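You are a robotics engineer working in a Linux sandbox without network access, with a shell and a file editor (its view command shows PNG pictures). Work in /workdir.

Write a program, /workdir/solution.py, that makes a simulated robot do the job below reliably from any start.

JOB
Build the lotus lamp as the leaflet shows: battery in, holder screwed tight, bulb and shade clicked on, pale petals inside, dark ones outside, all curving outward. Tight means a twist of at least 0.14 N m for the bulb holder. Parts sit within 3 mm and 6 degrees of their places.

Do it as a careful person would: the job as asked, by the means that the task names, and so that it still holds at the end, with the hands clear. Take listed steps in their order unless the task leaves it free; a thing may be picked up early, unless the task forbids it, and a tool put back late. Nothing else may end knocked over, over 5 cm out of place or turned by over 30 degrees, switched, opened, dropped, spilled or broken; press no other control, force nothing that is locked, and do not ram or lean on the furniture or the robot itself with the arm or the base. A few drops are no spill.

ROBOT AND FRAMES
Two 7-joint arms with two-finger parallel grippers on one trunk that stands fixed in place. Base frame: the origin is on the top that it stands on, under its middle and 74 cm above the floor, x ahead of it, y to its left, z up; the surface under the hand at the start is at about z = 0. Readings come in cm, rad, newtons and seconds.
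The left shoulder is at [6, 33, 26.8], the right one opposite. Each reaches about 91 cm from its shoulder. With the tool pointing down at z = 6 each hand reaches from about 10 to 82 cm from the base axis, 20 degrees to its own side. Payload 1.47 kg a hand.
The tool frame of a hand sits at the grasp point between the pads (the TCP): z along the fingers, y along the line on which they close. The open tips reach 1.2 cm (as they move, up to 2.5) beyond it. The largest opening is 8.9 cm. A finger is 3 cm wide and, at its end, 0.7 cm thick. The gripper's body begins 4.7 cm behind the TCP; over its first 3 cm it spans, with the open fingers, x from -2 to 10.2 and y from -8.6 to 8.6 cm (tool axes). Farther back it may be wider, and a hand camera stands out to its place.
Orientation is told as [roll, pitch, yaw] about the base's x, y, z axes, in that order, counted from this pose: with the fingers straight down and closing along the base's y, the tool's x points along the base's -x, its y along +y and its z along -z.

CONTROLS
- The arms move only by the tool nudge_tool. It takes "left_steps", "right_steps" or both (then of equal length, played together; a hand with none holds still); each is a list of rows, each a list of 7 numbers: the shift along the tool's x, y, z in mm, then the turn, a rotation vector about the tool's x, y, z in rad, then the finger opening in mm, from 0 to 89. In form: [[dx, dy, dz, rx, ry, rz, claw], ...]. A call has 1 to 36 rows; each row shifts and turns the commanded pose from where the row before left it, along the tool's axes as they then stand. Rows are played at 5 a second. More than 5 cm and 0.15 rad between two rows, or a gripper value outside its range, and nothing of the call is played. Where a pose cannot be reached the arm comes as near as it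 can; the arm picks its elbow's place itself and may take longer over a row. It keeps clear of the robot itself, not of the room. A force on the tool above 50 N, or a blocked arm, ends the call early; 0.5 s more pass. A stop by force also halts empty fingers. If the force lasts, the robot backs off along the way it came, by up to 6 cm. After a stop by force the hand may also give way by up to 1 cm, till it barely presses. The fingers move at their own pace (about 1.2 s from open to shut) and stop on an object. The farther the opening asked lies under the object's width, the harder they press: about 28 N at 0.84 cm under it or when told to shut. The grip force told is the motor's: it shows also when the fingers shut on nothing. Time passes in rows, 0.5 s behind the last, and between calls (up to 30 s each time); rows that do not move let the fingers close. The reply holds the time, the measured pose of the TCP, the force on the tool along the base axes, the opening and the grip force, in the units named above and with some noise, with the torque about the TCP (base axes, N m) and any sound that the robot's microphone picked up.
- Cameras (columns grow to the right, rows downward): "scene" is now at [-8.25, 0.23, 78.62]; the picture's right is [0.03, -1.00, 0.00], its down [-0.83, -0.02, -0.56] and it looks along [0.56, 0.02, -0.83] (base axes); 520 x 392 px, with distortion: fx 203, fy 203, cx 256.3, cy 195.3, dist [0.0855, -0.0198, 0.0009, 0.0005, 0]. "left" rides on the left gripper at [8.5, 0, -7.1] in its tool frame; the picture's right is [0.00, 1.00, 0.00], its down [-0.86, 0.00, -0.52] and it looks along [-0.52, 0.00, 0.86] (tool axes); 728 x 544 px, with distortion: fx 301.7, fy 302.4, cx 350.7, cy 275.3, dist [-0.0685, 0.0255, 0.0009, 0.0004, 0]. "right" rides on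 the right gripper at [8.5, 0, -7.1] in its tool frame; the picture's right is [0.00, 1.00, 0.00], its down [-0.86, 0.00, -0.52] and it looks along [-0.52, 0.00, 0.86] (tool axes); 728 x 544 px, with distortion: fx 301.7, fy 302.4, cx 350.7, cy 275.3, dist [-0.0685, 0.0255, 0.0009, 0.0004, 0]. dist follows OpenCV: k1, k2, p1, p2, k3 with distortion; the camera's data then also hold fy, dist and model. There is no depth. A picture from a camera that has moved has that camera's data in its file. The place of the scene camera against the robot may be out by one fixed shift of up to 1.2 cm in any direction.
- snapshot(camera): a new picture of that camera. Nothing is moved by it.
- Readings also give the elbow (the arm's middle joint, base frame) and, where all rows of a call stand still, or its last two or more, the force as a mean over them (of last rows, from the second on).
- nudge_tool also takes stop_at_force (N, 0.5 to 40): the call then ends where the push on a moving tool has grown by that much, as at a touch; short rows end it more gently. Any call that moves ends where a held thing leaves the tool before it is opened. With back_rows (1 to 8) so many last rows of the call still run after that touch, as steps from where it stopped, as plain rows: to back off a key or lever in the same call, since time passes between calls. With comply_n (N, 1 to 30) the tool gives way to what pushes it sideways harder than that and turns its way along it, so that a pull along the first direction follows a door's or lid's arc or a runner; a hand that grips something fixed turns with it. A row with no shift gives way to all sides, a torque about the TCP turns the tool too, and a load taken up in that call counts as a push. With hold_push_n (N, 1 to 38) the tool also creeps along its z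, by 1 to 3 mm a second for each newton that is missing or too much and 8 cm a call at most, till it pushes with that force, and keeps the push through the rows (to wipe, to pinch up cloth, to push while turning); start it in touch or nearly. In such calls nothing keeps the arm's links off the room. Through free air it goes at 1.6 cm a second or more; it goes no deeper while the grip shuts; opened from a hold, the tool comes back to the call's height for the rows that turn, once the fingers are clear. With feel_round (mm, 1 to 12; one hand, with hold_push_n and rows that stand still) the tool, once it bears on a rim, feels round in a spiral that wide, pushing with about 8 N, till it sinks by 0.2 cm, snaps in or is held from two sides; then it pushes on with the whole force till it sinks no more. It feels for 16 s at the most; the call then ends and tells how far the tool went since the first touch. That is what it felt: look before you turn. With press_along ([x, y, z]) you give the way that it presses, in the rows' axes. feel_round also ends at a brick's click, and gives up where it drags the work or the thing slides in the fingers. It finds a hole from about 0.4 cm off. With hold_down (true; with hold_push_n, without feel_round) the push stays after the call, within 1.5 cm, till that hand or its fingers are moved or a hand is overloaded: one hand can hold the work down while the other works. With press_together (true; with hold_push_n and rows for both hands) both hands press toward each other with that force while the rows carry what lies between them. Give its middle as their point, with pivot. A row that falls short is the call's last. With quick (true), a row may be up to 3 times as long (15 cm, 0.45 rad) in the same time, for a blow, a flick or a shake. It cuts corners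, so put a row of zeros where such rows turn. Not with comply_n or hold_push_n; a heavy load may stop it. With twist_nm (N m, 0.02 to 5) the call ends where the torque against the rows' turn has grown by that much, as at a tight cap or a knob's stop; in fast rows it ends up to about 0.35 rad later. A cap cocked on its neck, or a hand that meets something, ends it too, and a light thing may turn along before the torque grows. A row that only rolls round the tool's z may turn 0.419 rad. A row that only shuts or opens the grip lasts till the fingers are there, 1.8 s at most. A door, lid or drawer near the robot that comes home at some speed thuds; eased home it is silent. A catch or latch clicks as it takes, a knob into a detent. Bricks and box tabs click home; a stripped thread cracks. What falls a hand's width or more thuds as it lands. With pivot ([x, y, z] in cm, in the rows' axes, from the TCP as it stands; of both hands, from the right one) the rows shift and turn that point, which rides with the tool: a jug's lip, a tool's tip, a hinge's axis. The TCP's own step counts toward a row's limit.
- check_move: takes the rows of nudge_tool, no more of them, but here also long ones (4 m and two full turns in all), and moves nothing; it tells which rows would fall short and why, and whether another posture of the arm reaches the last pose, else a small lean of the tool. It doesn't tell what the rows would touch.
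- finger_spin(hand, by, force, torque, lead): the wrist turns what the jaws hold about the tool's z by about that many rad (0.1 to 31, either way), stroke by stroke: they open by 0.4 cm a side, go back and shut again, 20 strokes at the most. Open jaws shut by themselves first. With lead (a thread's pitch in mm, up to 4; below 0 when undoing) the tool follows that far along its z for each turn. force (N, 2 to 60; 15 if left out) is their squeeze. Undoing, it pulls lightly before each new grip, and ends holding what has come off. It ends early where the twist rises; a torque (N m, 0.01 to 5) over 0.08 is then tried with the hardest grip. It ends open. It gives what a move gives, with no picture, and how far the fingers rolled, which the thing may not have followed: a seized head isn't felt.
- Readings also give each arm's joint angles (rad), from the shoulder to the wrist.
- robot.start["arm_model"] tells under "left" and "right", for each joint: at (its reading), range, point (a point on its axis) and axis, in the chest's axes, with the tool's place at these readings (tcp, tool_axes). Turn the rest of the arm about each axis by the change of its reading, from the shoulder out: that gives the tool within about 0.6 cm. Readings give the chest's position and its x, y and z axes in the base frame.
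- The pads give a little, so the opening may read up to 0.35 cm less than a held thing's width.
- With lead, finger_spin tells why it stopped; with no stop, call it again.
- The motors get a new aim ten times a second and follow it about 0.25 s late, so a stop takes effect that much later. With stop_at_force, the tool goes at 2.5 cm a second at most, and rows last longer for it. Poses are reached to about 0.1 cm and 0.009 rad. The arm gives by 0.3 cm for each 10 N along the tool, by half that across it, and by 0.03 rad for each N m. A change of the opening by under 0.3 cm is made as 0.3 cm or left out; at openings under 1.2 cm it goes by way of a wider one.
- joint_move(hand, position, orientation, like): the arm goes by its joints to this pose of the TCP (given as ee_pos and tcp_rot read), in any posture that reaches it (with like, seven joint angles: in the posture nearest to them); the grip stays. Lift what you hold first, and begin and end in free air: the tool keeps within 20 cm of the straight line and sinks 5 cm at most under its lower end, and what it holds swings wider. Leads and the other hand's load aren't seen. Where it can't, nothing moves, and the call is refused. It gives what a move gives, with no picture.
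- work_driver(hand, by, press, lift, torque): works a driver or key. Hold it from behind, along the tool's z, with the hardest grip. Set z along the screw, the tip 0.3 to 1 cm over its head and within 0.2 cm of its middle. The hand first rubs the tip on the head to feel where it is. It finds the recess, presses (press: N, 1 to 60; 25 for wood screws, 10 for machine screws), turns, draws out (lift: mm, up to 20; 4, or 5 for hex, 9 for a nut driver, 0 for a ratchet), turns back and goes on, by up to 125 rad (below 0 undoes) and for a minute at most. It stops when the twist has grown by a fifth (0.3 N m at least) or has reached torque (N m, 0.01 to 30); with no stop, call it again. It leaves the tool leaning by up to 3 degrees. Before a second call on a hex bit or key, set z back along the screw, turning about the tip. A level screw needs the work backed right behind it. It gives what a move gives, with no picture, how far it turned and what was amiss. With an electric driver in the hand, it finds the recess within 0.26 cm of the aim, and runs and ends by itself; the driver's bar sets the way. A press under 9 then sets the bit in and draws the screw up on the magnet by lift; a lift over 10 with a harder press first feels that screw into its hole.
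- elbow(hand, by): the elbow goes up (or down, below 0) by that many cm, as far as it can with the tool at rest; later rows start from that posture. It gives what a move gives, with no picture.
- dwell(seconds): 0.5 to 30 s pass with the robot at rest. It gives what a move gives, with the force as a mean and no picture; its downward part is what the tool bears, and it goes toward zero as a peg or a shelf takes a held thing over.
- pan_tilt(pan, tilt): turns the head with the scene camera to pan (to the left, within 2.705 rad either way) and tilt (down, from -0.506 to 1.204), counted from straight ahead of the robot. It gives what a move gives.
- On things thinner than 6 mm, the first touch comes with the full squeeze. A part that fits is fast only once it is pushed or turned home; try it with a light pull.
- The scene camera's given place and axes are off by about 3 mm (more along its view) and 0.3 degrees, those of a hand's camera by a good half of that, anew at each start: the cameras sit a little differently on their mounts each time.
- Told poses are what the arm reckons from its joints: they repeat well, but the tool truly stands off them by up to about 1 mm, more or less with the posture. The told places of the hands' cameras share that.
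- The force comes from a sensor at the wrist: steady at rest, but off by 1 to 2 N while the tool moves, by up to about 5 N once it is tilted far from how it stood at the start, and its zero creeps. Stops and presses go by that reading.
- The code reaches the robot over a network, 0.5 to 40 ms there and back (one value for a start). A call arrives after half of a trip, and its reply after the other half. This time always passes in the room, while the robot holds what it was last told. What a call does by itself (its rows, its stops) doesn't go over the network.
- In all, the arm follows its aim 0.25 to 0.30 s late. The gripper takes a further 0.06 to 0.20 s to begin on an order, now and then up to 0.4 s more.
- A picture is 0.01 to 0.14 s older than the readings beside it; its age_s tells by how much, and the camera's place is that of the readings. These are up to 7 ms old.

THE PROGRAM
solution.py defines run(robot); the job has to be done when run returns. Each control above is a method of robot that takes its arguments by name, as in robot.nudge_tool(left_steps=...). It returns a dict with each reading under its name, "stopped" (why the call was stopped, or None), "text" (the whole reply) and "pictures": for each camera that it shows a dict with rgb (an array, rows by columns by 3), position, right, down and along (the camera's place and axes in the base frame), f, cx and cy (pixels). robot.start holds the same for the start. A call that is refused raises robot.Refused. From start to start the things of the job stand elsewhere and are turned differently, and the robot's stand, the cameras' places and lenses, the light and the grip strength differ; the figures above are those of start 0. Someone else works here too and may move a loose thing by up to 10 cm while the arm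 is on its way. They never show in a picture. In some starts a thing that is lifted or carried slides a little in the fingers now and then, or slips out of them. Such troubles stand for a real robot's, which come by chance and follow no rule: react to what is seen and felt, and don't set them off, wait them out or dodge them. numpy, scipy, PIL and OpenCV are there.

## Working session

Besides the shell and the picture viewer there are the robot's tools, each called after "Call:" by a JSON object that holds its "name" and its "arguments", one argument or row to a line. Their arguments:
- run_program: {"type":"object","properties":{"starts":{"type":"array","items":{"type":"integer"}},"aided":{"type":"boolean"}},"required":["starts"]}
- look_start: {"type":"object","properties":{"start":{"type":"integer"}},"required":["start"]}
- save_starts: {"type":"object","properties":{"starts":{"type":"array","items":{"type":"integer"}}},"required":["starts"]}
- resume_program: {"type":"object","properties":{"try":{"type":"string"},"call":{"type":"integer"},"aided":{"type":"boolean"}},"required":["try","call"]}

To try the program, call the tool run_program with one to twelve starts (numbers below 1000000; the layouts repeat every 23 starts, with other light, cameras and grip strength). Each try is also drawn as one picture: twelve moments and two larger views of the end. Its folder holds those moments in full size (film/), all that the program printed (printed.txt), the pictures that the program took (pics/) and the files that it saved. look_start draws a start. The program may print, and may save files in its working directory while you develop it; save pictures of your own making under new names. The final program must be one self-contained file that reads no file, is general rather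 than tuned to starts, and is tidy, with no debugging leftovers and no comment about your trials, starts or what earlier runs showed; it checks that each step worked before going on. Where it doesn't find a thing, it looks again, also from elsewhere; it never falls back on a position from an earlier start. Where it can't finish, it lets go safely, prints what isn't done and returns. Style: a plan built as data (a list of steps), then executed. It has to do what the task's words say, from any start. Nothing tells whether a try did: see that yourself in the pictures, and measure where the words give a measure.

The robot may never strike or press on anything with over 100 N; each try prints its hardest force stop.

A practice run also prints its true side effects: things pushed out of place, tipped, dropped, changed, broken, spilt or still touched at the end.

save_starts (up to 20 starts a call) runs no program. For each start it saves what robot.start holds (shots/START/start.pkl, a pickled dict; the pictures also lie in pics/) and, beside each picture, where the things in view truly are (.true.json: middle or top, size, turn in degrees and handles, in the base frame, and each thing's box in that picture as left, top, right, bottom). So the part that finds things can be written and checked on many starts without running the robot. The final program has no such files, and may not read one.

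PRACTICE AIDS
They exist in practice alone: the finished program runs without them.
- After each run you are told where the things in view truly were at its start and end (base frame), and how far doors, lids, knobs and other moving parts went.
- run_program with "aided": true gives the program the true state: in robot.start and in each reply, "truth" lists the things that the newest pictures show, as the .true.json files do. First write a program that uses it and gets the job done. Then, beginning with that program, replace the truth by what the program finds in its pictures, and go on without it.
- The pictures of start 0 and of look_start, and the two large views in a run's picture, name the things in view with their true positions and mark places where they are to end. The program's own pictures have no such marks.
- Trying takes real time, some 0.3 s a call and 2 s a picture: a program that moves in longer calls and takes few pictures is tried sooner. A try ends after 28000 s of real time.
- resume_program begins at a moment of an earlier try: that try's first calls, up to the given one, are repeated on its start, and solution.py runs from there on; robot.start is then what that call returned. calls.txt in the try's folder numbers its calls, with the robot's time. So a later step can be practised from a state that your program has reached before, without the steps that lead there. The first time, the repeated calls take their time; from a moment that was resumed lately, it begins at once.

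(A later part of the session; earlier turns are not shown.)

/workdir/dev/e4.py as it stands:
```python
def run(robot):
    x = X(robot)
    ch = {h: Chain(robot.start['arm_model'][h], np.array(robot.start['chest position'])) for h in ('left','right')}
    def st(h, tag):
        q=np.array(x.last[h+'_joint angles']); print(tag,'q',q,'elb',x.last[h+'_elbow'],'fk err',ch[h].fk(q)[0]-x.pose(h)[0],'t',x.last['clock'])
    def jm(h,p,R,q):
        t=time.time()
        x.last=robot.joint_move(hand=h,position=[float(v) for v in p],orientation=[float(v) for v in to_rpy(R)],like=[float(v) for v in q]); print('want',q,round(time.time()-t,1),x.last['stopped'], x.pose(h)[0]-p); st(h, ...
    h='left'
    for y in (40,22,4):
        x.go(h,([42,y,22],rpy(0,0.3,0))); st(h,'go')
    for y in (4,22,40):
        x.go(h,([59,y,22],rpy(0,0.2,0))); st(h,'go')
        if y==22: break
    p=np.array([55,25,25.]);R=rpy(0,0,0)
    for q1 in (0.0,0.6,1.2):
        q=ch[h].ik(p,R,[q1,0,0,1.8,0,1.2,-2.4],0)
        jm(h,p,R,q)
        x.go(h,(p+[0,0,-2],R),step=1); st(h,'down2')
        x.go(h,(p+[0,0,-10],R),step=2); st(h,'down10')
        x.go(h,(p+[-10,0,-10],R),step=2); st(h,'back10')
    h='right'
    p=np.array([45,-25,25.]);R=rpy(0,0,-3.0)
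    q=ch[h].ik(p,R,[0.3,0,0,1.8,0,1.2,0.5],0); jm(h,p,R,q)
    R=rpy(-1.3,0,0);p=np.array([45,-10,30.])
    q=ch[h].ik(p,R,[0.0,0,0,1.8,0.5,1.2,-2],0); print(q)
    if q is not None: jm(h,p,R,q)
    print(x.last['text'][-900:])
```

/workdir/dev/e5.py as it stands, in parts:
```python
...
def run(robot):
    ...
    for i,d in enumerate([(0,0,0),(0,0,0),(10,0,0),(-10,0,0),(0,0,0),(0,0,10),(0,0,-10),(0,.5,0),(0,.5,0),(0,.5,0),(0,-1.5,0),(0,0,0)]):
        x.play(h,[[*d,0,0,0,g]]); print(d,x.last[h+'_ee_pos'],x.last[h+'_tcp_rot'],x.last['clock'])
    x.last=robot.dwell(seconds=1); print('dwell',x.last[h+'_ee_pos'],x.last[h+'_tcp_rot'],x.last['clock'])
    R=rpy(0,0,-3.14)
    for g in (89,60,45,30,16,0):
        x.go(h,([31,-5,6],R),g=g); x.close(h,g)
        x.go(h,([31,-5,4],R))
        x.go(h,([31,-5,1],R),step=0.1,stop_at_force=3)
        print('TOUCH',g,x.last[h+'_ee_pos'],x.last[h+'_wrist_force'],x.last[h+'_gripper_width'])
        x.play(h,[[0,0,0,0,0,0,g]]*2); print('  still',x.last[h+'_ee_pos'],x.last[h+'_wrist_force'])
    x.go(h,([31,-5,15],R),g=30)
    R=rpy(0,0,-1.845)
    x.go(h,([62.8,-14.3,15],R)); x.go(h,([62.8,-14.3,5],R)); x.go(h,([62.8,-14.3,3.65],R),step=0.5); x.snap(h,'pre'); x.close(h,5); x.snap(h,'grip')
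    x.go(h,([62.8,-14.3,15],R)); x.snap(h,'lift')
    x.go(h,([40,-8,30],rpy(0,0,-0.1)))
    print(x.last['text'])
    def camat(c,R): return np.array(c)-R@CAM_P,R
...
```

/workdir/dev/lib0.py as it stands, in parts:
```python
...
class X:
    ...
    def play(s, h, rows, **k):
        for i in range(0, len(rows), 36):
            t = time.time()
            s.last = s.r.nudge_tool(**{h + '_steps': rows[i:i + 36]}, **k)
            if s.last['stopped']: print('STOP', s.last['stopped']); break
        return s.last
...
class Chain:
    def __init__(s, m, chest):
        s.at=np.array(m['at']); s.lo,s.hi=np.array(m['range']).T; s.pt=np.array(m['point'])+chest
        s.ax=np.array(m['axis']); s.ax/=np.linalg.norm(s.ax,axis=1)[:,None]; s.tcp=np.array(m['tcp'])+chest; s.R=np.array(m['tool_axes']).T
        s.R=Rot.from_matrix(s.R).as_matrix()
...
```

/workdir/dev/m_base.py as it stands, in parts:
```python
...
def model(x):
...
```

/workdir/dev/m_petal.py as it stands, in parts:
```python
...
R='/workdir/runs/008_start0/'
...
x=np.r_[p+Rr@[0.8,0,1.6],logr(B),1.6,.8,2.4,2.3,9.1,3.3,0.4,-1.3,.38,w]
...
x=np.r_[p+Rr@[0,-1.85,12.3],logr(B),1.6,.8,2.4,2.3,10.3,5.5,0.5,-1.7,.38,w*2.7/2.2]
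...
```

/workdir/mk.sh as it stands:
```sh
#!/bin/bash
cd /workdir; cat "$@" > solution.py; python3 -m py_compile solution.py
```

View /workdir/v/a.png

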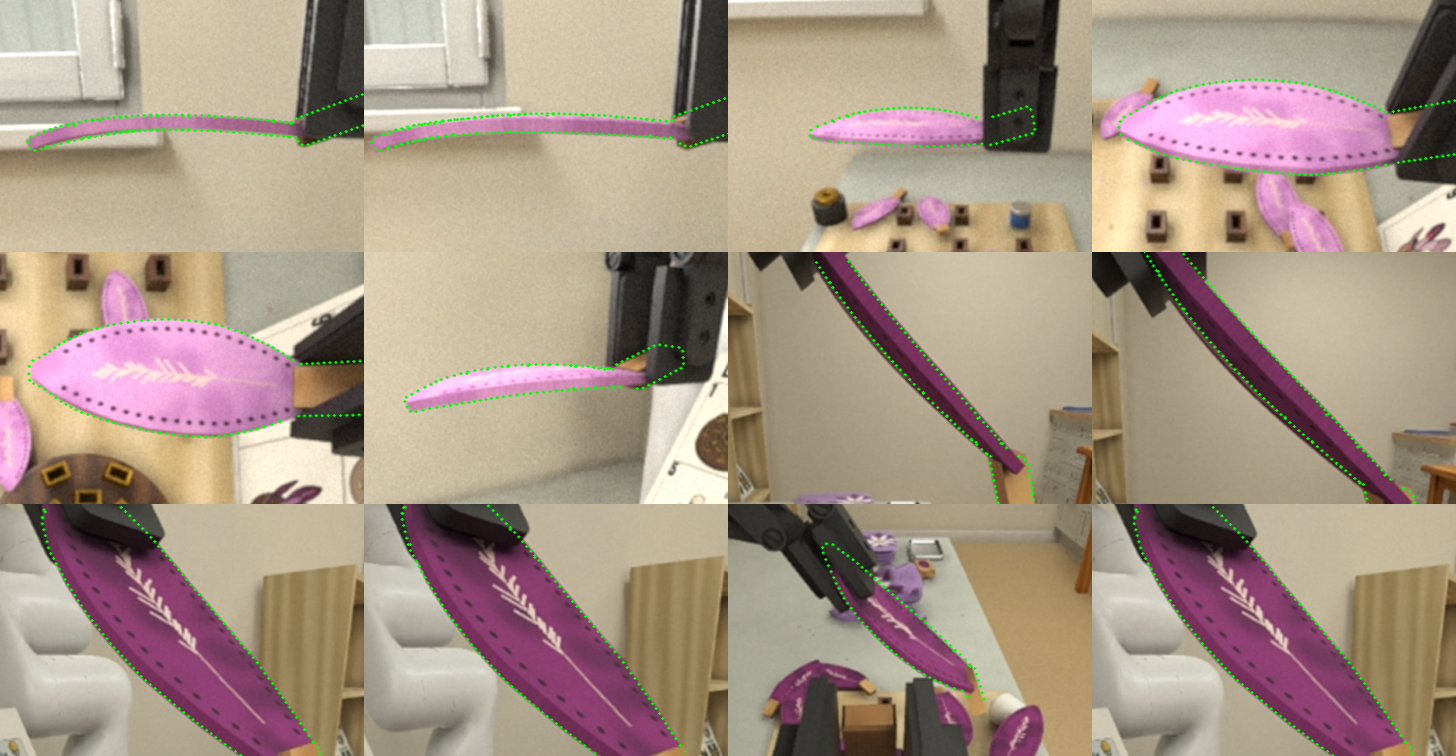

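```bash
cd /workdir/dev
mkdir -p ../src; cd ../src; cat > 00_head.py <<'E'
"""Builds the lotus lamp with two arms, from parts that lie scattered over the board.

Lengths are in cm, angles in rad, and a pose is a 4 x 4 matrix in the base frame.
"""
import itertools

import cv2
import numpy as np
from scipy import ndimage
from scipy.spatial import cKDTree
from scipy.spatial.transform import Rotation

cv2.setNumThreads(1)

# ---------------------------------------------------------------------------- geometry

EX, EY, EZ = np.eye(3)
FINGERS_DOWN = np.diag([-1.0, 1.0, -1.0])


class Trouble(Exception):
    """An attempt failed; the step may be tried afresh."""


def unit(v):
    v = np.asarray(v, float)
    return v / np.maximum(np.linalg.norm(v, axis=-1, keepdims=True), 1e-9)


def spin(vector):
    return Rotation.from_rotvec(vector).as_matrix()


def unspin(matrix):
    return Rotation.from_matrix(matrix).as_rotvec()


def frame(axes=np.eye(3), origin=(0, 0, 0)):
    pose = np.eye(4)
    pose[:3, :3], pose[:3, 3] = axes, origin
    return pose


def shift(x=0.0, y=0.0, z=0.0):
    return frame(origin=(x, y, z))


def turn(axis, angle):
    return frame(spin(np.asarray(axis, float) * angle))


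def inverse(pose):
    return frame(pose[:3, :3].T, -pose[:3, :3].T @ pose[:3, 3])


def carry(pose, points):
    return np.asarray(points) @ pose[:3, :3].T + pose[:3, 3]


def aim(z, x, origin=(0, 0, 0)):
    """The pose with this z axis whose x axis lies nearest to x."""
    z = unit(z)
    y = unit(np.cross(z, x))
    return frame(np.c_[np.cross(y, z), y, z], origin)


def heading(angle):
    return np.array([np.cos(angle), np.sin(angle), 0.0])


def tool_pose(origin, roll=0.0, pitch=0.0, yaw=0.0):
    return frame(Rotation.from_euler('xyz', [roll, pitch, yaw]).as_matrix() @ FINGERS_DOWN, origin)


def apart(a, b):
    """Distance and angle between two poses."""
    return np.linalg.norm(a[:3, 3] - b[:3, 3]), np.linalg.norm(unspin(a[:3, :3].T @ b[:3, :3]))


def angle_between(a, b):
    return np.arccos(np.clip(unit(a) @ unit(b), -1, 1))


def blend(a, b, share):
    axes = a[:3, :3] @ spin(share * unspin(a[:3, :3].T @ b[:3, :3]))
    return frame(axes, a[:3, 3] + share * (b[:3, 3] - a[:3, 3]))


E
cat > 10_arms.py <<'E'
# ---------------------------------------------------------------------------- arms

FULL_OPEN = 8.9
CAMERA = frame(np.c_[EY, unit([-0.8567, 0, -0.5156]), unit([-0.5156, 0, 0.8567])], (8.5, 0, -7.1))
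WALL_Y = -64.0


def tip_reach(width):
    """How far the fingertips stand beyond the TCP at this opening."""
    return np.sqrt(5.5 ** 2 - (width / 2 - 0.9) ** 2) - 3.0


def hand_balls(width):
    """Balls (x, y, z, radius) round the hand and wrist, in the tool frame."""
    tip, half = tip_reach(width), width / 2
    balls = [(0, 0, -7.8, 4.4), (0, 0, -12, 4.8), (0, 0, -18, 5.0), (0, 0, -24, 6.5),
             (8.7, 0, -7.6, 3.2), (5.5, 0, -11, 2.5)]
    for side in (-1, 1):
        balls += [(0, side * (half + 0.5), tip - 1.2, 1.9), (0, side * (half + 1.2), tip - 3.6, 2.0),
                  (0, side * (half + 2.3), tip - 6.0, 1.9), (0, side * 3.6, -6.8, 2.6)]
    return np.array(balls, float)


class Chain:
    """Kinematics of one arm, for many postures at a time."""

    def __init__(self, model, chest):
        self.at = np.array(model['at'])
        self.low, self.high = np.array(model['range']).T + [[0.1], [-0.1]]
        self.low[0] = 0.1                     # below this the shoulder's housing sweeps the leaflet
        self.low[3] = 0.55                    # short of the stretched elbow
        self.points = carry(chest, model['point'])
        self.axes = unit(model['axis']) @ chest[:3, :3].T
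        self.tool = chest @ frame(spin(unspin(np.array(model['tool_axes']).T)), model['tcp'])
        self.cross = np.array([np.cross(np.eye(3), axis) for axis in self.axes])

    def forward(self, q):
        """Tool poses, joint points and joint axes."""
        angle = (q - self.at)[..., None, None]
        turns = np.eye(3) + np.sin(angle) * self.cross + (1 - np.cos(angle)) * (self.cross @ self.cross)
        points, axes = np.empty((2, len(q), 7, 3))
        rot, offset = np.broadcast_to(np.eye(3), (len(q), 3, 3)), 0.0
        for i in range(7):
            points[:, i], axes[:, i] = rot @ self.points[i] + offset, rot @ self.axes[i]
            rot = rot @ turns[:, i]
            offset = points[:, i] - rot @ self.points[i]
        tools = np.tile(np.eye(4), (len(q), 1, 1))
        tools[:, :3, :3], tools[:, :3, 3] = rot @ self.tool[:3, :3], rot @ self.tool[:3, 3] + offset
        return tools, points, axes

    def solve(self, goals, seeds, rounds=36, settle=True):
        """Postures near the seeds that reach the goals, and which of them do.

        With settle the spare freedom is used to keep off the joints' ends.
        """
        q, weight = np.array(seeds, float), np.ones(np.shape(seeds))
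        for k in range(rounds + 1):
            tools, points, axes = self.forward(q)
            error = np.c_[(goals[..., :3, 3] - tools[:, :3, 3]) / 25,
                          unspin(goals[..., :3, :3] @ tools[:, :3, :3].transpose(0, 2, 1))]
            if k == rounds:
                break
            jac = np.concatenate([np.cross(axes, tools[:, None, :3, 3] - points) / 25, axes], 2)
            pull = np.zeros_like(q)
            if settle and k < rounds - 6:
                pull = 0.5 * (np.clip(q, self.low + 0.4, self.high - 0.4) - q)
            weighted = jac * weight[..., None]
            rest = error - np.einsum('nij,ni->nj', jac, pull)
            normal = jac.transpose(0, 2, 1) @ weighted + 3e-4 * np.eye(6)
            step = pull + (weighted @ np.linalg.solve(normal, rest[..., None]))[..., 0]
            q += step * np.minimum(1, 0.4 / (np.abs(step).max(1, keepdims=True) + 1e-9))
            if settle:
                q[:, 6] = (q[:, 6] + np.pi) % (2 * np.pi) - np.pi
                held = np.clip(q[:, :6], self.low[:6], self.high[:6])
                weight[:, :6] = np.where(held == q[:, :6], 1.0, 0.03)
                q[:, :6] = held
        inside = ((q > self.low - 0.05) & (q < self.high + 0.05)).all(1)
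        return q, inside & (np.abs(error).max(1) < 2e-3)

    def strain(self, q):
        """How awkward the postures are."""
        near_end = np.clip(q, self.low + 0.35, self.high - 0.35) - q
        straight_wrist = np.maximum(0, 0.4 - np.abs(q[..., 5]))
        return (20 * (near_end ** 2).sum(-1) + 12 * straight_wrist ** 2 + 0.15 * q[..., 4] ** 2
                + 0.15 * q[..., 2] ** 2 + 0.15 * q[..., 1] ** 2)


class Arm:
    """One arm: its readings, its moves and what it holds."""

    SEEDS = np.array([[q1, 0.2, 0.4 - q1, 1.8, q5, q6, 0.0]
                      for q1 in (0.5, 1.4) for q5, q6 in ((0, 1.2), (1.3, 1.2), (-1.3, 1.2), (0, -0.6))])

    def __init__(self, body, name):
        self.body, self.name = body, name
        self.side = 1 if name == 'left' else -1
        start = body.robot.start
        chest = frame(np.array(start['chest axes']).T, start['chest position'])
        self.chain = Chain(start['arm_model'][name], chest)
        self.target = self.pose
        self.opening = min(FULL_OPEN, self.width)
        self.load = None                      # points of the held thing, in the tool frame

    def reading(self, key):
        return np.array(self.body.reply[f'{self.name}_{key}'], float)

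    pose = property(lambda self: tool_pose(self.reading('ee_pos'), *self.reading('tcp_rot')))
    joints = property(lambda self: self.reading('joint angles'))
    width = property(lambda self: float(self.reading('gripper_width')))
    force = property(lambda self: self.reading('wrist_force'))
    torque = property(lambda self: self.reading('wrist_torque'))
    other = property(lambda self: self.body.arms['right' if self.name == 'left' else 'left'])

    def balls(self, q, hand=True):
        """Centres and radii of balls round the arm, and round its hand and load, in each posture."""
        tools, points, axes = self.chain.forward(q)
        shoulder, upper, elbow, wrist = (points[:, i] for i in (1, 2, 3, 4))
        back = axes[:, 4] * np.sum(axes[:, 4] * (elbow - wrist), 1, keepdims=True)
        centres = np.stack([(shoulder + 2 * upper) / 3, elbow] + [wrist + back * s for s in (0.8, 0.55, 0.28, 0)], 1)
        radii = np.array([7.5, 9.0, 7.0, 6.5, 7.5, 8.0])
        local = hand_balls(max(self.width, self.opening))
        if not hand:
            local = local[2:4]
        elif self.load is not None:
            local = np.r_[local, np.c_[self.load, np.full(len(self.load), 0.8)]]
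        placed = local[:, :3] @ tools[:, :3, :3].transpose(0, 2, 1) + tools[:, None, :3, 3]
        return np.concatenate([centres, placed], 1), np.r_[radii, local[:, 3]]

    def room(self, q, hand=True, other=True):
        """The least gap to the room, the things and the other arm, in each posture."""
        centres, radii = self.balls(q, hand)
        gap = np.minimum(centres[..., 2] - 1.0, centres[..., 1] - WALL_Y)
        gap = np.minimum(gap, self.body.obstacles.query(centres, distance_upper_bound=15)[0])
        if other:
            theirs, their_radii = self.other.balls(self.other.joints[None])
            between = np.linalg.norm(centres[:, :, None] - theirs[0], axis=-1) - their_radii
            gap = np.minimum(gap, between.min(-1))
        return (gap - radii).min(1)

    def postures(self, goals, other=False):
        """For each goal the postures that reach it with the arm in the clear, and their costs."""
        seeds = np.r_[self.joints[None], self.SEEDS]
        q = np.tile(seeds, (len(goals), 1))
        wanted = np.repeat(np.array(goals), len(seeds), 0)
        tools, _, axes = self.chain.forward(q)
        along = np.sum(axes[:, 6] * tools[:, :3, 2], 1)
        mix = tools[:, :3, :3].transpose(0, 2, 1) @ wanted[:, :3, :3]
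        q[:, 6] += along * np.arctan2(mix[:, 1, 0] - mix[:, 0, 1], mix[:, 0, 0] + mix[:, 1, 1])
        q, reached = self.chain.solve(wanted, q)
        cost = np.full(len(q), np.inf)
        if reached.any():
            room = self.room(q[reached], hand=False, other=other)
            cost[reached] = np.where(room > 0.5, self.chain.strain(q[reached]) + 0.2 * np.maximum(0, 4 - room), np.inf)
        return q.reshape(len(goals), -1, 7), cost.reshape(len(goals), -1)

    def follow(self, q, poses):
        """The postures in which straight moves through the poses would leave the arm; None if it can't."""
        path, last = [q], self.chain.forward(q[None])[0][0]
        for pose in poses:
            distance, angle = apart(last, pose)
            count = int(max(distance / 3, angle / 0.15)) + 1
            for k in range(count):
                q, reached = self.chain.solve(blend(last, pose, (k + 1) / count), path[-1][None], 3, settle=False)
                if not reached[0] or np.abs(q[0] - path[-1]).max() > 0.45:
                    return None
                path.append(q[0])
            last = pose
        return np.array(path)

    def clear(self, path):
        """Whether the postures keep a margin, which may shrink to what there is at the two ends."""
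        room = self.room(path)
        tools = self.chain.forward(path)[0][:, :3, 3]
        need = np.full(len(path), 2.0)
        for end in (0, -1):
            need = np.minimum(need, room[end] - 0.3 + 0.15 * np.linalg.norm(tools - tools[end], axis=1))
        return (room >= need).all()

    def swing_clear(self, a, b):
        path = np.linspace(a, b, int(np.abs(b - a).max() / 0.07) + 3)
        tools = self.chain.forward(path)[0][:, :3, 3]
        strays = np.linalg.norm(tools - np.linspace(tools[0], tools[-1], len(tools)), axis=1).max()
        return strays < 18 and tools[:, 2].min() > tools[[0, -1], 2].min() - 4.5 and self.clear(path)

    def route(self, goal):
        """Postures to swing through on the way to the goal posture."""
        start = self.joints
        if self.swing_clear(start, goal):
            return [goal]
        mids = np.array([start + share * (goal - start) for share in (0.5, 0.2, 0.8)])
        tools = self.chain.forward(mids)[0]
        offsets = [(0, 0, 7), (0, 0, 14), (-4, 10, 8), (-6, 22, 12), (6, 8, 10)]
        wanted = np.array([shift(x, self.side * y, z) @ tool for x, y, z in offsets for tool in tools])
        vias, reached = self.chain.solve(wanted, np.tile(mids, (len(offsets), 1)), 14, settle=False)
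        rests = [[0.5, -0.3, -0.4, 2.0, 0, 1.4, q7] for q7 in (start[6], goal[6])]
        vias = np.r_[vias[reached], rests]
        vias = vias[self.room(vias) > 2]
        first = [via for via in vias if self.swing_clear(start, via)]
        last = [via for via in vias if self.swing_clear(via, goal)]
        for a, b in sorted(itertools.product(first, last), key=lambda pair: np.abs(pair[0] - pair[1]).sum()):
            if np.array_equal(a, b):
                return [a, goal]
            if self.swing_clear(a, b):
                return [a, b, goal]
        return None

    def swing(self, q, pose=None):
        pose = self.chain.forward(q[None])[0][0] if pose is None else pose
        angles = Rotation.from_matrix(pose[:3, :3] @ FINGERS_DOWN).as_euler('xyz')
        self.body.call('joint_move', hand=self.name, position=pose[:3, 3].tolist(),
                       orientation=angles.tolist(), like=q.tolist())
        self.target = pose
        if self.body.reply['stopped'] or apart(self.pose, pose)[0] > 1:
            self.target = self.pose
            raise Trouble(f'the {self.name} arm was stopped on its way: {self.body.reply["stopped"]}')

    def travel(self, goal, then=(), opening=None):
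        """Goes through free air to the goal, in a posture that also serves the straight moves to follow."""
        def serves(q):
            path = self.follow(q, then)
            return path is not None and self.room(path, hand=False, other=False).min() > 0.3

        distance, angle = apart(self.pose, goal)
        if distance < 25 and angle < 1.2:
            path = self.follow(self.joints, [goal])
            if path is not None and self.chain.strain(path[-1]) < 3 and self.clear(path) and serves(path[-1]):
                return self.slide(goal, opening=opening, must=True)
        (q,), (cost,) = self.postures([goal], other=True)
        cost = cost + 0.4 * np.abs(q - self.joints) @ [1, 1, 1, 1, 0.7, 0.7, 0.3]
        for i in np.argsort(cost)[:min(5, np.isfinite(cost).sum())]:
            route = self.route(q[i]) if serves(q[i]) else None
            if route:
                for via in route[:-1]:
                    self.swing(via)
                self.swing(q[i], goal)
                if opening is not None and opening != self.opening:
                    self.grip(opening)
                return None
        raise Trouble(f'the {self.name} arm finds no way to {goal[:3, 3].round()}')

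    def rows(self, poses, step=4.0, turn_step=0.14):
        rows, last = [], self.target
        for pose in poses:
            distance, angle = apart(last, pose)
            count = max(1, int(np.ceil(max(distance / step, angle / turn_step))))
            line = [blend(last, pose, k / count) for k in range(count + 1)]
            for a, b in zip(line, line[1:]):
                move = inverse(a) @ b
                rows.append([*(10 * move[:3, 3]).tolist(), *unspin(move[:3, :3]).tolist(), 10 * self.opening])
            last = pose
        return rows

    def play(self, rows, **options):
        """Plays the rows and returns why they were stopped, or None."""
        for first in range(0, len(rows), 36):
            stopped = self.body.call('nudge_tool', **{f'{self.name}_steps': rows[first:first + 36]}, **options)['stopped']
            if stopped:
                self.target = self.pose
                return stopped
        return None

    def slide(self, *poses, step=4.0, opening=None, must=False, **options):
        """Moves the tool along straight lines and returns why it was stopped, or None."""
        if opening is not None:
            self.opening = float(np.clip(opening, 0, FULL_OPEN))
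        rows, self.target = self.rows(poses, step), poses[-1]
        stopped = self.play(rows, **options)
        if 'hold_push_n' in options or 'comply_n' in options or apart(self.pose, self.target)[0] > 1.2:
            self.target = self.pose
        if must and (stopped or apart(self.pose, poses[-1])[0] > 1.2):
            raise Trouble(f'the {self.name} hand fell short: {stopped}')
        return stopped

    def grip(self, opening):
        """Sets the fingers and returns the opening that they reach."""
        self.slide(self.target, opening=opening)
        return self.width


class Body:
    """The robot: its latest reply, its two arms and the points that they must keep clear of."""

    def __init__(self, robot):
        self.robot, self.reply = robot, robot.start
        self.obstacles = None
        self.arms = {name: Arm(self, name) for name in ('left', 'right')}

    def call(self, control, **arguments):
        try:
            self.reply = getattr(self.robot, control)(**arguments)
        except self.robot.Refused as refusal:
            raise Trouble(f'{control} was refused: {refusal}') from refusal
        return self.reply


E
cd ..; cat > dev/devlib.py <<'E'

# ======== development aids (not part of the final program)
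import sys, time, pickle, warnings, traceback
warnings.filterwarnings('ignore')
np.set_printoptions(precision=2, suppress=True, linewidth=170)
class Spy:
    """Logs every call to log.txt."""
    def __init__(s, robot):
        s.r = robot; s.start = robot.start; s.Refused = robot.Refused; s.n = 0
        s.out = sys.stdout; sys.stdout = open('log.txt', 'w', buffering=1)
    def __getattr__(s, name):
        f = getattr(s.r, name)
        def g(**k):
            s.n += 1
            try: r = f(**k)
            except s.Refused as e:
                print(f'#{s.n} {name} REFUSED {e}'); raise
            if name == 'snapshot': print(f'#{s.n} snap {k["camera"]}'); return r
            if 'clock' not in r: return r
            hs = [h for h in ('left', 'right') if h + '_steps' in k or k.get('hand') == h]
            opt = {a: b for a, b in k.items() if not a.endswith('_steps') and a not in ('hand', 'position', 'orientation', 'like')}
            extra = [l for l in r['text'].split('\n') if not l.startswith(('left_', 'right_', 'chest', 'head', 'clock', 'left joints', 'right joints', 'truth'))]
            print(f'#{s.n} t{r["clock"]} {name[:5]}', *[f'{h[0].upper()} {r[h+"_ee_pos"]} {r[h+"_tcp_rot"]} F{r[h+"_wrist_force"]} w{r[h+"_gripper_width"]} g{r[h+"_gripper_force"]}' + (f' q{np.round(r[h+"_joint angles"],1)}' if name=='joint_move' else '') for h in hs], opt or '', ' | '.join(extra)[:330])
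            s.last = r
            return r
        return g
def grab(robot, cam, name):
    pic = robot.snapshot(camera=cam)['pictures'][cam]; pickle.dump(pic, open(name + '.pkl', 'wb')); return pic
def crude(base=(44, -3)):
    a, b = np.meshgrid(np.linspace(0, 1, 18), np.linspace(-24, 24, 33))
    leaf = np.c_[(base[0] - 17 - 13.5 * a).ravel(), (base[1] + b).ravel(), (23 * a).ravel()]
    a, b = np.meshgrid(np.arange(28, 66, 2.), np.arange(-46, 46, 2.))
    return cKDTree(np.r_[leaf, np.c_[a.ravel(), b.ravel(), np.full(a.size, 4.5)]])
E
cat > dev/x1.py <<'E'
def truth_pose(t):
    y=np.radians(t['yaw']); R=spin(EZ*y)@spin(EX*np.radians(t['tilt']))
    c=np.array([0,1.1,5.7]) if 'pale' in t['name'] else np.array([0,2.0,6.3])
    return frame(R,np.array(t['centre'])-R@c)
def run(robot):
    robot=Spy(robot); b=Body(robot); b.obstacles=crude(); L,R=b.arms['left'],b.arms['right']
    th=robot.start['truth']; pale=[truth_pose(t) for t in th if 'pale' in t['name']]; dark=[truth_pose(t) for t in th if 'dark' in t['name']]
    L.travel(tool_pose((42,35,28),yaw=1.0))
    def test(a,T,pt,w,cmd,tipz,name):
        print('TEST',name)
        p=carry(T,pt); ax=carry(T,[0,0,0])-carry(T,[0,3,11]); p[2]=tipz+tip_reach(w)
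        G=aim(-EZ,ax,p); a.travel(shift(z=12)@G,[G],opening=w+1.6); a.slide(shift(z=2)@G); a.slide(G,step=0.4,stop_at_force=4)
        a.grip(cmd); a.slide(shift(z=3)@G,step=1); grab(robot,a.name,name); a.slide(shift(z=0.1)@G,step=1); a.grip(w+1.6); a.slide(shift(z=14)@G)
    test(R,pale[5],[0,0,0.9],2.0,0.5,1.1,'p5 tab+root hard')
    test(R,pale[4],[0,0,0.4],1.6,0.0,1.1,'p4 tab hard')
    test(R,pale[2],[0,1.6,6.2],4.0,3.8,1.05,'p2 edge light')
    test(R,pale[0],[0,1.6,6.2],4.0,0,1.05,'p0 edge hard')
    R.travel(tool_pose((42,-30,28),yaw=-1.0))
    test(L,dark[5],[0,2.4,6.8],5.0,0,0.5,'d5 edge hard')
    test(L,dark[0],[0,0,0.4],1.6,0,1.1,'d0 tab hard')
    # gripper pictures
    R.travel(tool_pose((42,-12,26),yaw=-1.57))
    L.travel(frame(np.c_[-EX,-EZ,-EY],(42,12,27))@inverse(CAMERA)@np.eye(4))
    grab(robot,'left','side'); pickle.dump(R.pose,open('side.pk','wb'))
    R.travel(tool_pose((42,-10,28),yaw=-1.57))
    L.travel(turn(EZ,0)@frame(np.c_[-EX,-EZ,-EY],(42,6,27))@turn(EX,-0.3)@inverse(CAMERA))
    for w in (8.9,5.5,2.5,0.4):
        R.grip(w); grab(robot,'left',f'g{w}'); pickle.dump(R.pose,open(f'g{w}.pk','wb'))
E
./mk.sh src/00_head.py src/10_arms.py dev/devlib.py dev/x1.py
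```

```text
(no output)
```

Call:
{"name": "run_program", "arguments": {
  "starts": [0],
  "aided": true
}}

```text
start 0: the program crashed; ended at 98 s after 62 calls; force stops 1, the hardest at 51 N; side effects: lotus inner4 broken; lotus inner5 broken; picture: runs/009_start0/film.png
truly, at the start (base frame, cm): battery pack middle [35.7, -37.6, 2.6], turned -76.0 degrees; pale lamp petal middle [56.4, -41.6, 1.2], turned 150.0 degrees; pale lamp petal middle [35.7, -19.8, 2.3], turned 24.0 degrees; pale lamp petal middle [48.1, -40.0, 1.3], turned 19.0 degrees; pale lamp petal middle [61.4, 6.6, 1.4], turned -147.0 degrees; pale lamp petal middle [60.9, -4.6, 1.4], turned -157.0 degrees; pale lamp petal middle [61.7, -19.1, 1.4], turned -15.0 degrees; pale lamp petal middle [51.2, -14.3, 2.2], turned -178.0 degrees; pale lamp petal middle [39.1, -25.9, 1.4], turned 10.0 degrees; dark lamp petal middle [51.2, 7.5, 2.8], turned 165.0 degrees; dark lamp petal middle [49.1, 22.7, 3.1], turned 54.0 degrees; dark lamp petal middle [52.4, 30.2, 3.2], turned 177.0 degrees; dark lamp petal middle [38.1, 20.0, 2.6], turned -15.0 degrees; dark lamp petal middle [41.9, 25.0, 7.1], turned 90.0 degrees; dark lamp petal middle [37.6, 41.6, 1.0], turned 47.0 degrees; dark lamp petal middle [32.1, 31.2, 1.8], turned 13.0 degrees
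truly, at the end (base frame, cm): battery pack middle [35.7, -37.6, 2.6], turned -76.0 degrees; pale lamp petal middle [56.4, -41.6, 1.2], turned 151.0 degrees; pale lamp petal middle [35.7, -19.8, 2.3], turned 24.0 degrees; pale lamp petal middle [48.1, -40.0, 1.3], turned 19.0 degrees; pale lamp petal middle [61.5, 6.6, 1.4], turned -147.0 degrees; pale lamp petal middle [60.9, -4.5, 1.4], turned -157.0 degrees; pale lamp petal middle [61.7, -19.1, 1.4], turned -15.0 degrees; pale lamp petal middle [51.3, -14.1, 1.4], turned -180.0 degrees; pale lamp petal middle [39.1, -25.9, 1.4], turned 10.0 degrees; dark lamp petal middle [50.2, 8.2, 2.7], turned 173.0 degrees; dark lamp petal middle [49.1, 22.7, 3.1], turned 54.0 degrees; dark lamp petal middle [52.4, 30.2, 3.2], turned 178.0 degrees; dark lamp petal middle [38.1, 20.0, 2.6], turned -15.0 degrees; dark lamp petal middle [41.9, 25.0, 7.1], turned 90.0 degrees; dark lamp petal middle [37.7, 41.6, 1.0], turned 48.0 degrees; dark lamp petal middle [32.0, 31.1, 1.8], turned 15.0 degrees
Traceback (most recent call last):
  File "solution.py", line 439, in run
    L.travel(frame(np.c_[-EX,-EZ,-EY],(42,12,27))@inverse(CAMERA)@np.eye(4))
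    ~~~~~~~~^^^^^^^^^^^^^^^^^^^^^^^^^^^^^^^^^^^^^^^^^^^^^^^^^^^^^^^^^^^^^^^^
  File "solution.py", line 327, in travel
    raise Trouble(f'the {self.name} arm finds no way to {goal[:3, 3].round()}')
<run_path>.Trouble: the left arm finds no way to [42.  2. 23.]
```

```bash
cd /workdir; R=$(ls -d runs/*start0 | tail -1); echo $R; cut -c1-200 $R/log.txt | head -90
```

```text
runs/009_start0
#1 t1.5 joint L [42.02, 35.03, 27.99] [-0.002, 0.0, 1.002] F[0.1, 0.2, -0.2] w8.89 g0.1 q[ 0.5 -0.4 -0.5  2.3 -0.2  1.3 -2. ]  
TEST p5 tab+root hard
#2 t3.7 joint R [63.0, -14.36, 15.51] [-0.001, -0.003, -1.834] F[0.2, 0.2, 0.2] w8.89 g0.1 q[ 0.8  0.6 -0.6  1.6  0.4  1.1 -1.2]  
#3 t5.2 nudge R [62.99, -14.39, 15.57] [-0.001, -0.004, -1.836] F[0.3, 0.1, 0.2] w3.55 g0.0  
#4 t6.5 nudge R [63.0, -14.38, 5.66] [-0.001, -0.004, -1.836] F[0.1, -0.3, 0.0] w3.55 g0.1  
#5 t8.0 nudge R [63.0, -14.36, 3.59] [-0.001, -0.004, -1.836] F[-0.1, 0.0, 0.0] w3.55 g0.0 {'stop_at_force': 4} 
#6 t9.4 nudge R [63.01, -14.37, 3.62] [-0.001, -0.005, -1.836] F[-0.1, -0.2, 0.8] w2.07 g28.1  
#7 t10.6 nudge R [62.93, -14.3, 6.57] [-0.001, -0.004, -1.836] F[-0.2, 0.2, -0.3] w2.03 g27.8  heard: crack
#8 snap right
#9 t11.8 nudge R [63.02, -14.33, 3.68] [-0.001, -0.004, -1.836] F[0.5, 0.2, 0.1] w2.03 g27.8  
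#10 t13.0 nudge R [63.01, -14.34, 3.66] [-0.001, -0.004, -1.836] F[-0.1, 0.0, 0.1] w3.63 g0.1  
#11 t14.4 nudge R [62.99, -14.43, 17.62] [0.004, 0.0, -1.836] F[-0.1, -0.2, 0.1] w3.63 g0.1  
TEST p4 tab hard
#12 t18.1 joint R [62.96, -9.6, 15.62] [0.002, -0.002, 1.972] F[-0.1, 0.2, 0.4] w3.63 g0.1 q[ 0.8  0.6 -0.6  1.5  0.4  1.1  1.3]  
#13 t19.0 nudge R [62.96, -9.61, 15.61] [0.002, -0.002, 1.974] F[-0.4, 0.1, 0.0] w3.24 g0.0  
#14 t20.2 nudge R [63.03, -9.56, 5.63] [0.002, -0.002, 1.972] F[0.3, 0.1, 0.3] w3.24 g0.0  
#15 t21.8 nudge R [63.03, -9.61, 3.61] [0.002, -0.002, 1.972] F[-0.2, -0.1, 0.2] w3.24 g0.1 {'stop_at_force': 4} 
#16 t23.6 nudge R [63.03, -9.61, 3.6] [0.002, -0.002, 1.972] F[0.0, 0.4, 0.0] w1.4 g27.8  heard: crack
#17 t24.8 nudge R [62.96, -9.56, 6.61] [0.002, -0.002, 1.972] F[0.0, -0.1, 0.0] w1.36 g27.9  
#18 snap right
#19 t26.0 nudge R [63.03, -9.64, 3.66] [0.002, -0.002, 1.972] F[-0.3, -0.2, 0.0] w1.36 g27.5  
#20 t27.2 nudge R [63.02, -9.63, 3.64] [0.002, -0.002, 1.972] F[0.1, -0.2, 0.2] w3.16 g0.1  
#21 t28.6 nudge R [63.02, -9.69, 17.57] [0.002, -0.002, 1.972] F[-0.2, 0.0, -0.4] w3.16 g0.1  
TEST p2 edge light
#22 t33.2 joint R [48.3, -40.65, 15.44] [-0.002, 0.002, -1.241] F[0.1, -0.1, 0.3] w3.16 g0.1 q[ 0.4 -0.  -0.6  2.3 -0.   0.9 -2.1]  
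#23 t34.3 nudge R [48.3, -40.64, 15.44] [-0.002, 0.002, -1.241] F[0.1, 0.0, 0.2] w5.58 g0.1  
#24 t35.5 nudge R [48.29, -40.68, 5.42] [-0.002, 0.004, -1.241] F[-0.2, 0.2, 0.1] w5.58 g0.0  
#25 t36.8 nudge R [48.3, -40.56, 4.92] [0.0, 0.002, -1.241] F[-0.9, -0.1, 1.1] w5.58 g0.0 {'stop_at_force': 4} stopped in row 4 (right hand): the force on the tool changed by as much as was asked; the
#26 t38.2 nudge R [48.28, -40.6, 4.89] [0.0, 0.002, -1.241] F[0.2, -0.1, -0.1] w3.74 g0.1  
#27 t39.1 nudge R [48.3, -40.69, 6.42] [0.0, 0.002, -1.241] F[0.1, 0.1, -0.4] w3.74 g0.1  
#28 snap right
#29 t40.6 nudge R [48.79, -40.55, 4.25] [0.023, -0.007, -1.237] F[0.4, 2.5, 14.2] w3.86 g1.5  
#30 t42.7 nudge R [48.57, -40.62, 4.12] [0.021, -0.007, -1.239] F[-2.2, -1.2, -3.1] w5.54 g0.0  
#31 t44.0 nudge R [48.26, -40.6, 17.44] [0.003, -0.003, -1.238] F[0.0, -0.1, 0.0] w5.58 g0.0  
TEST p0 edge hard
#32 t49.1 joint R [56.65, -41.13, 15.45] [0.002, -0.003, 1.047] F[-0.2, -0.2, 0.1] w5.58 g0.0 q[ 0.5  0.3 -0.7  2.   0.2  1.   1.8]  
#33 t50.3 nudge R [56.7, -41.13, 5.43] [0.003, -0.002, 1.049] F[-0.9, -0.5, -0.1] w5.58 g0.0  
#34 t51.5 nudge R [56.75, -41.13, 4.88] [0.002, -0.002, 1.047] F[-0.1, -0.3, 0.7] w5.58 g0.0 {'stop_at_force': 4} stopped in row 4 (right hand): the force on the tool changed by as much as was asked; 
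#35 t53.1 nudge R [56.75, -41.11, 4.87] [0.002, -0.002, 1.047] F[0.1, 0.3, 0.2] w0.0 g21.4  
#36 t54.1 nudge R [56.63, -41.01, 6.42] [-0.004, 0.005, 1.049] F[-0.3, -0.3, -0.1] w0.0 g21.4  
#37 snap right
#38 t55.3 nudge R [56.66, -41.06, 4.15] [0.0, -0.002, 1.049] F[-6.3, 1.1, 13.9] w0.0 g21.4  
#39 t57.7 nudge R [56.67, -41.1, 4.14] [0.001, -0.005, 1.047] F[2.2, 0.1, -0.8] w5.62 g0.1  
#40 t59.1 nudge R [56.58, -40.97, 17.5] [-0.005, 0.002, 1.047] F[-0.6, 0.3, 0.3] w5.66 g0.1  
#41 t64.1 joint R [41.98, -30.01, 28.02] [0.0, 0.002, -1.0] F[0.1, 0.2, 0.2] w5.66 g0.1 q[ 0.5 -0.4 -0.4  2.3 -0.2  1.3 -1.9]  
TEST d5 edge hard
#42 t69.8 joint L [37.84, 41.33, 14.78] [0.004, 0.004, -0.749] F[-0.3, 0.1, 0.2] w8.89 g0.0 q[ 0.4 -0.5 -0.7  2.6 -0.4  0.9  2.4]  
#43 t71.0 nudge L [37.82, 41.31, 14.76] [0.0, 0.002, -0.749] F[-0.3, 0.3, 0.0] w6.59 g0.1  
#44 t72.2 nudge L [37.86, 41.35, 4.77] [-0.002, 0.003, -0.749] F[-0.7, 0.2, 0.0] w6.59 g0.0  
#45 t73.8 nudge L [37.89, 41.4, 2.85] [-0.002, 0.002, -0.749] F[-1.2, 0.3, 2.9] w6.63 g0.7 {'stop_at_force': 4} 
#46 t75.7 nudge L [37.78, 41.2, 3.12] [-0.014, -0.004, -0.758] F[-5.1, -4.0, 11.3] w5.11 g26.6  
#47 t76.9 nudge L [37.89, 41.34, 5.8] [0.002, 0.001, -0.75] F[-0.2, 0.1, -0.1] w4.99 g23.6  
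#48 snap left
#49 t78.2 nudge L [37.95, 41.32, 3.12] [0.0, 0.0, -0.75] F[-3.6, -0.2, 9.6] w4.99 g23.4  
#50 t79.8 nudge L [37.95, 41.33, 3.13] [0.002, 0.001, -0.75] F[-0.4, 0.1, 0.1] w6.59 g0.2  
#51 t81.3 nudge L [37.87, 41.33, 16.74] [0.002, 0.0, -0.75] F[-0.3, 0.2, -0.1] w6.59 g0.1  
TEST d0 tab hard
#52 t86.2 joint L [50.15, 3.46, 15.58] [-0.004, -0.003, 1.311] F[-0.4, 0.1, 0.0] w6.59 g0.0 q[ 0.5  0.3  0.1  1.9 -0.   1.  -1.2]  
#53 t87.5 nudge L [50.15, 3.56, 15.58] [-0.004, -0.003, 1.311] F[-0.4, 0.3, 0.0] w3.2 g0.0  
#54 t88.7 nudge L [50.24, 3.54, 7.01] [0.01, 0.0, 1.309] F[-8.3, 7.7, 26.4] w3.43 g6.6  
#55 t89.7 nudge L [50.22, 3.52, 7.1] [0.01, -0.002, 1.307] F[-2.0, 1.8, 5.4] w3.24 g1.3 {'stop_at_force': 4} stopped in row 2 (left hand): the force on the tool changed by as much as was asked; the co
#56 t91.3 nudge L [50.17, 3.52, 6.95] [-0.003, 0.002, 1.307] F[-0.3, 0.0, 0.2] w0.0 g20.6  
#57 t92.1 nudge L [50.08, 3.51, 6.44] [-0.012, 0.0, 1.307] F[-0.1, 0.3, 0.1] w0.0 g20.7  
#58 snap left
#59 t93.5 nudge L [50.15, 3.49, 5.87] [-0.009, 0.002, 1.302] F[-1.8, 1.2, 3.3] w0.0 g21.7  stops so far: 1, the hardest at 51 N | stopped in row 3 (left hand): the force on the tool passed its limit a
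#60 t94.9 nudge L [50.34, 3.46, 5.89] [-0.01, 0.001, 1.304] F[2.3, 0.1, 2.0] w3.16 g0.1  stops so far: 1, the hardest at 51 N
#61 t96.3 nudge L [50.14, 3.48, 17.54] [0.0, 0.002, 1.309] F[-0.3, 0.2, 0.2] w3.2 g0.0  stops so far: 1, the hardest at 51 N
#62 t98.0 nudge R [41.94, -11.93, 25.97] [0.002, 0.002, -1.569] F[0.1, 0.2, 0.5] w5.66 g0.2  stops so far: 1, the hardest at 51 N
```

```bash
cd /workdir; cat > dev/x2.py <<'E'
def truth_pose(t,sg=1):
    y=np.radians(t['yaw']); R=spin(EZ*y)@spin(EX*np.radians(t['tilt'])*sg)
    c=np.array([0,1.1,5.7]) if 'pale' in t['name'] else np.array([0,2.0,6.3])
    return frame(R,np.array(t['centre'])-R@c)
def run(robot):
    robot=Spy(robot); b=Body(robot); b.obstacles=crude(); L,R=b.arms['left'],b.arms['right']
    th=robot.start['truth']; pale=[truth_pose(t) for t in th if 'pale' in t['name']]; dark=[truth_pose(t) for t in th if 'dark' in t['name']]
    L.travel(tool_pose((42,35,28),yaw=1.0))
    def series(a,w,ds,op):
        for d in ds:
            a.grip(max(0,w-d)); cr='crack' in b.reply['text']; w1,g1=a.width,a.reading('gripper_force'); a.play(a.rows([a.target])*8); cr|='crack' in b.reply['text']
            print('RES',d,w1,g1,a.width,a.reading('gripper_force'),cr); a.grip(op)
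            if cr: break
    def down(a,T,pt,w,tipz,name):
        print('RES',name)
        p=carry(T,pt); ax=carry(T,[0,0,0])-carry(T,[0,3,11]); p[2]=tipz+tip_reach(w)
        G=aim(-EZ,ax,p); a.travel(shift(z=12)@G,[G],opening=w+1.2); a.slide(shift(z=2)@G); a.slide(G,step=0.4,stop_at_force=4); return G
    D=(0.0,0.1,0.2,0.3,0.45,0.6,0.8,9)
    G=down(R,pale[5],[0,0,0.4],1.6,1.1,'p5 tab'); series(R,1.6,D,2.8); R.slide(shift(z=12)@G)
    G=down(R,pale[3],[0,1.6,6.2],4.0,1.1,'p3 edge'); series(R,4.0,(-0.3,-0.15)+D,5.4); R.slide(shift(z=12)@G)
    G=down(R,pale[4],[0,0,0.4],1.6,1.1,'p4 face'); R.grip(1.45); hold=inverse(G)@pale[4]; R.slide(shift(z=12)@G)
    H=shift(42,-8,26)@turn(EX,0.6)@aim(-EZ,-EY); R.travel(H); T=H@hold
    P=T@shift(0,2.5,10.2)@turn(EX,-0.2)@frame(np.c_[-EX,EY,-EZ])
    if P[0,0]>0: P=P@turn(EZ,np.pi)
    L.travel(P@shift(z=-8),[P],opening=2.4); grab(robot,'left','pre'); L.slide(P,step=1); grab(robot,'left','at')
    L.grip(0.3); R.grip(3); R.slide(H@shift(z=-6)); grab(robot,'left','held')
    L.play(L.rows([L.target])*10); L.grip(0); L.play(L.rows([L.target])*10)
    L.travel(tool_pose((42,10,32),roll=-0.2,yaw=1.57)); 
    def watch(c,along):
        return aim(along,np.cross(-EZ,along),c)@inverse(CAMERA)
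    for i,(c,al) in enumerate([((42,-12,27),(0,1,-0.5)),((32,-5,27),(.6,1,-0.5)),((52,-5,27),(-.6,1,-0.5)),((54,6,30),(-1,.4,-1))]):
        try: R.travel(watch(c,al)); grab(robot,'right',f'w{i}'); pickle.dump(L.pose,open(f'w{i}.pk','wb'))
        except Trouble as e: print(e)
    L.travel(tool_pose((42,20,32),roll=-0.2,yaw=1.57))
    R.travel(tool_pose((42,-12,30),yaw=-3.14))
    L.travel(watch((42,8,29.5),(0,-1,-0.5)))
    for w in (8.9,5.5,2.5,0.4):
        R.grip(w); grab(robot,'left',f's{w}'); pickle.dump(R.pose,open(f's{w}.pk','wb'))
    R.travel(tool_pose((42,-12,30),yaw=-4.71))
    R.travel(tool_pose((42,-14,30),yaw=-1.57))
    for w in (8.9,5.5,2.5,0.4):
        R.grip(w); grab(robot,'left',f'g{w}'); pickle.dump(R.pose,open(f'g{w}.pk','wb'))
E
./mk.sh src/00_head.py src/10_arms.py dev/devlib.py dev/x2.py
```

```text
(no output)
```

Call:
{"name": "run_program", "arguments": {
  "starts": [0],
  "aided": true
}}

```text
start 0: the program ran to its end; ended at 170 s after 106 calls; force stops 0; side effects: lotus inner3 broken; lotus inner5 broken; lotus inner4 is still touched; picture: runs/010_start0/film.png
truly, at the start (base frame, cm): battery pack middle [35.7, -37.6, 2.6], turned -76.0 degrees; pale lamp petal middle [56.4, -41.6, 1.2], turned 150.0 degrees; pale lamp petal middle [35.7, -19.8, 2.3], turned 24.0 degrees; pale lamp petal middle [48.1, -40.0, 1.3], turned 19.0 degrees; pale lamp petal middle [61.4, 6.6, 1.4], turned -147.0 degrees; pale lamp petal middle [60.9, -4.6, 1.4], turned -157.0 degrees; pale lamp petal middle [61.7, -19.1, 1.4], turned -15.0 degrees; pale lamp petal middle [51.2, -14.3, 2.2], turned -178.0 degrees; pale lamp petal middle [39.1, -25.9, 1.4], turned 10.0 degrees; dark lamp petal middle [51.2, 7.5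, 2.8], turned 165.0 degrees; dark lamp petal middle [49.1, 22.7, 3.1], turned 54.0 degrees; dark lamp petal middle [52.4, 30.2, 3.2], turned 177.0 degrees; dark lamp petal middle [38.1, 20.0, 2.6], turned -15.0 degrees; dark lamp petal middle [41.9, 25.0, 7.1], turned 90.0 degrees; dark lamp petal middle [37.6, 41.6, 1.0], turned 47.0 degrees; dark lamp petal middle [32.1, 31.2, 1.8], turned 13.0 degrees
truly, at the end (base frame, cm): battery pack middle [35.7, -37.6, 2.6], turned -76.0 degrees; pale lamp petal middle [56.4, -41.6, 1.2], turned 151.0 degrees; pale lamp petal middle [35.7, -19.8, 2.3], turned 24.0 degrees; pale lamp petal middle [48.1, -40.0, 1.3], turned 19.0 degrees; pale lamp petal middle [61.4, 6.6, 1.4], turned -147.0 degrees; pale lamp petal middle [41.6, -4.3, 22.0], turned 89.0 degrees; pale lamp petal middle [61.7, -19.1, 1.4], turned -15.0 degrees; pale lamp petal middle [51.2, -14.3, 2.2], turned -178.0 degrees; pale lamp petal middle [39.1, -25.9, 1.4], turned 10.0 degrees; dark lamp petal middle [51.4, 7.8, 2.7], turned 166.0 degrees; dark lamp petal middle [49.1, 22.6, 3.0], turned 54.0 degrees; dark lamp petal middle [38.1, 20.0, 2.6], turned -15.0 degrees; dark lamp petal middle [41.9, 25.0, 7.1], turned 90.0 degrees; dark lamp petal middle [37.6, 41.6, 1.0], turned 47.0 degrees; dark lamp petal middle [32.1, 31.2, 1.8], turned 13.0 degrees; dark lamp petal middle [29.9, 38.5, 1.5], turned -28.0 degrees
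```

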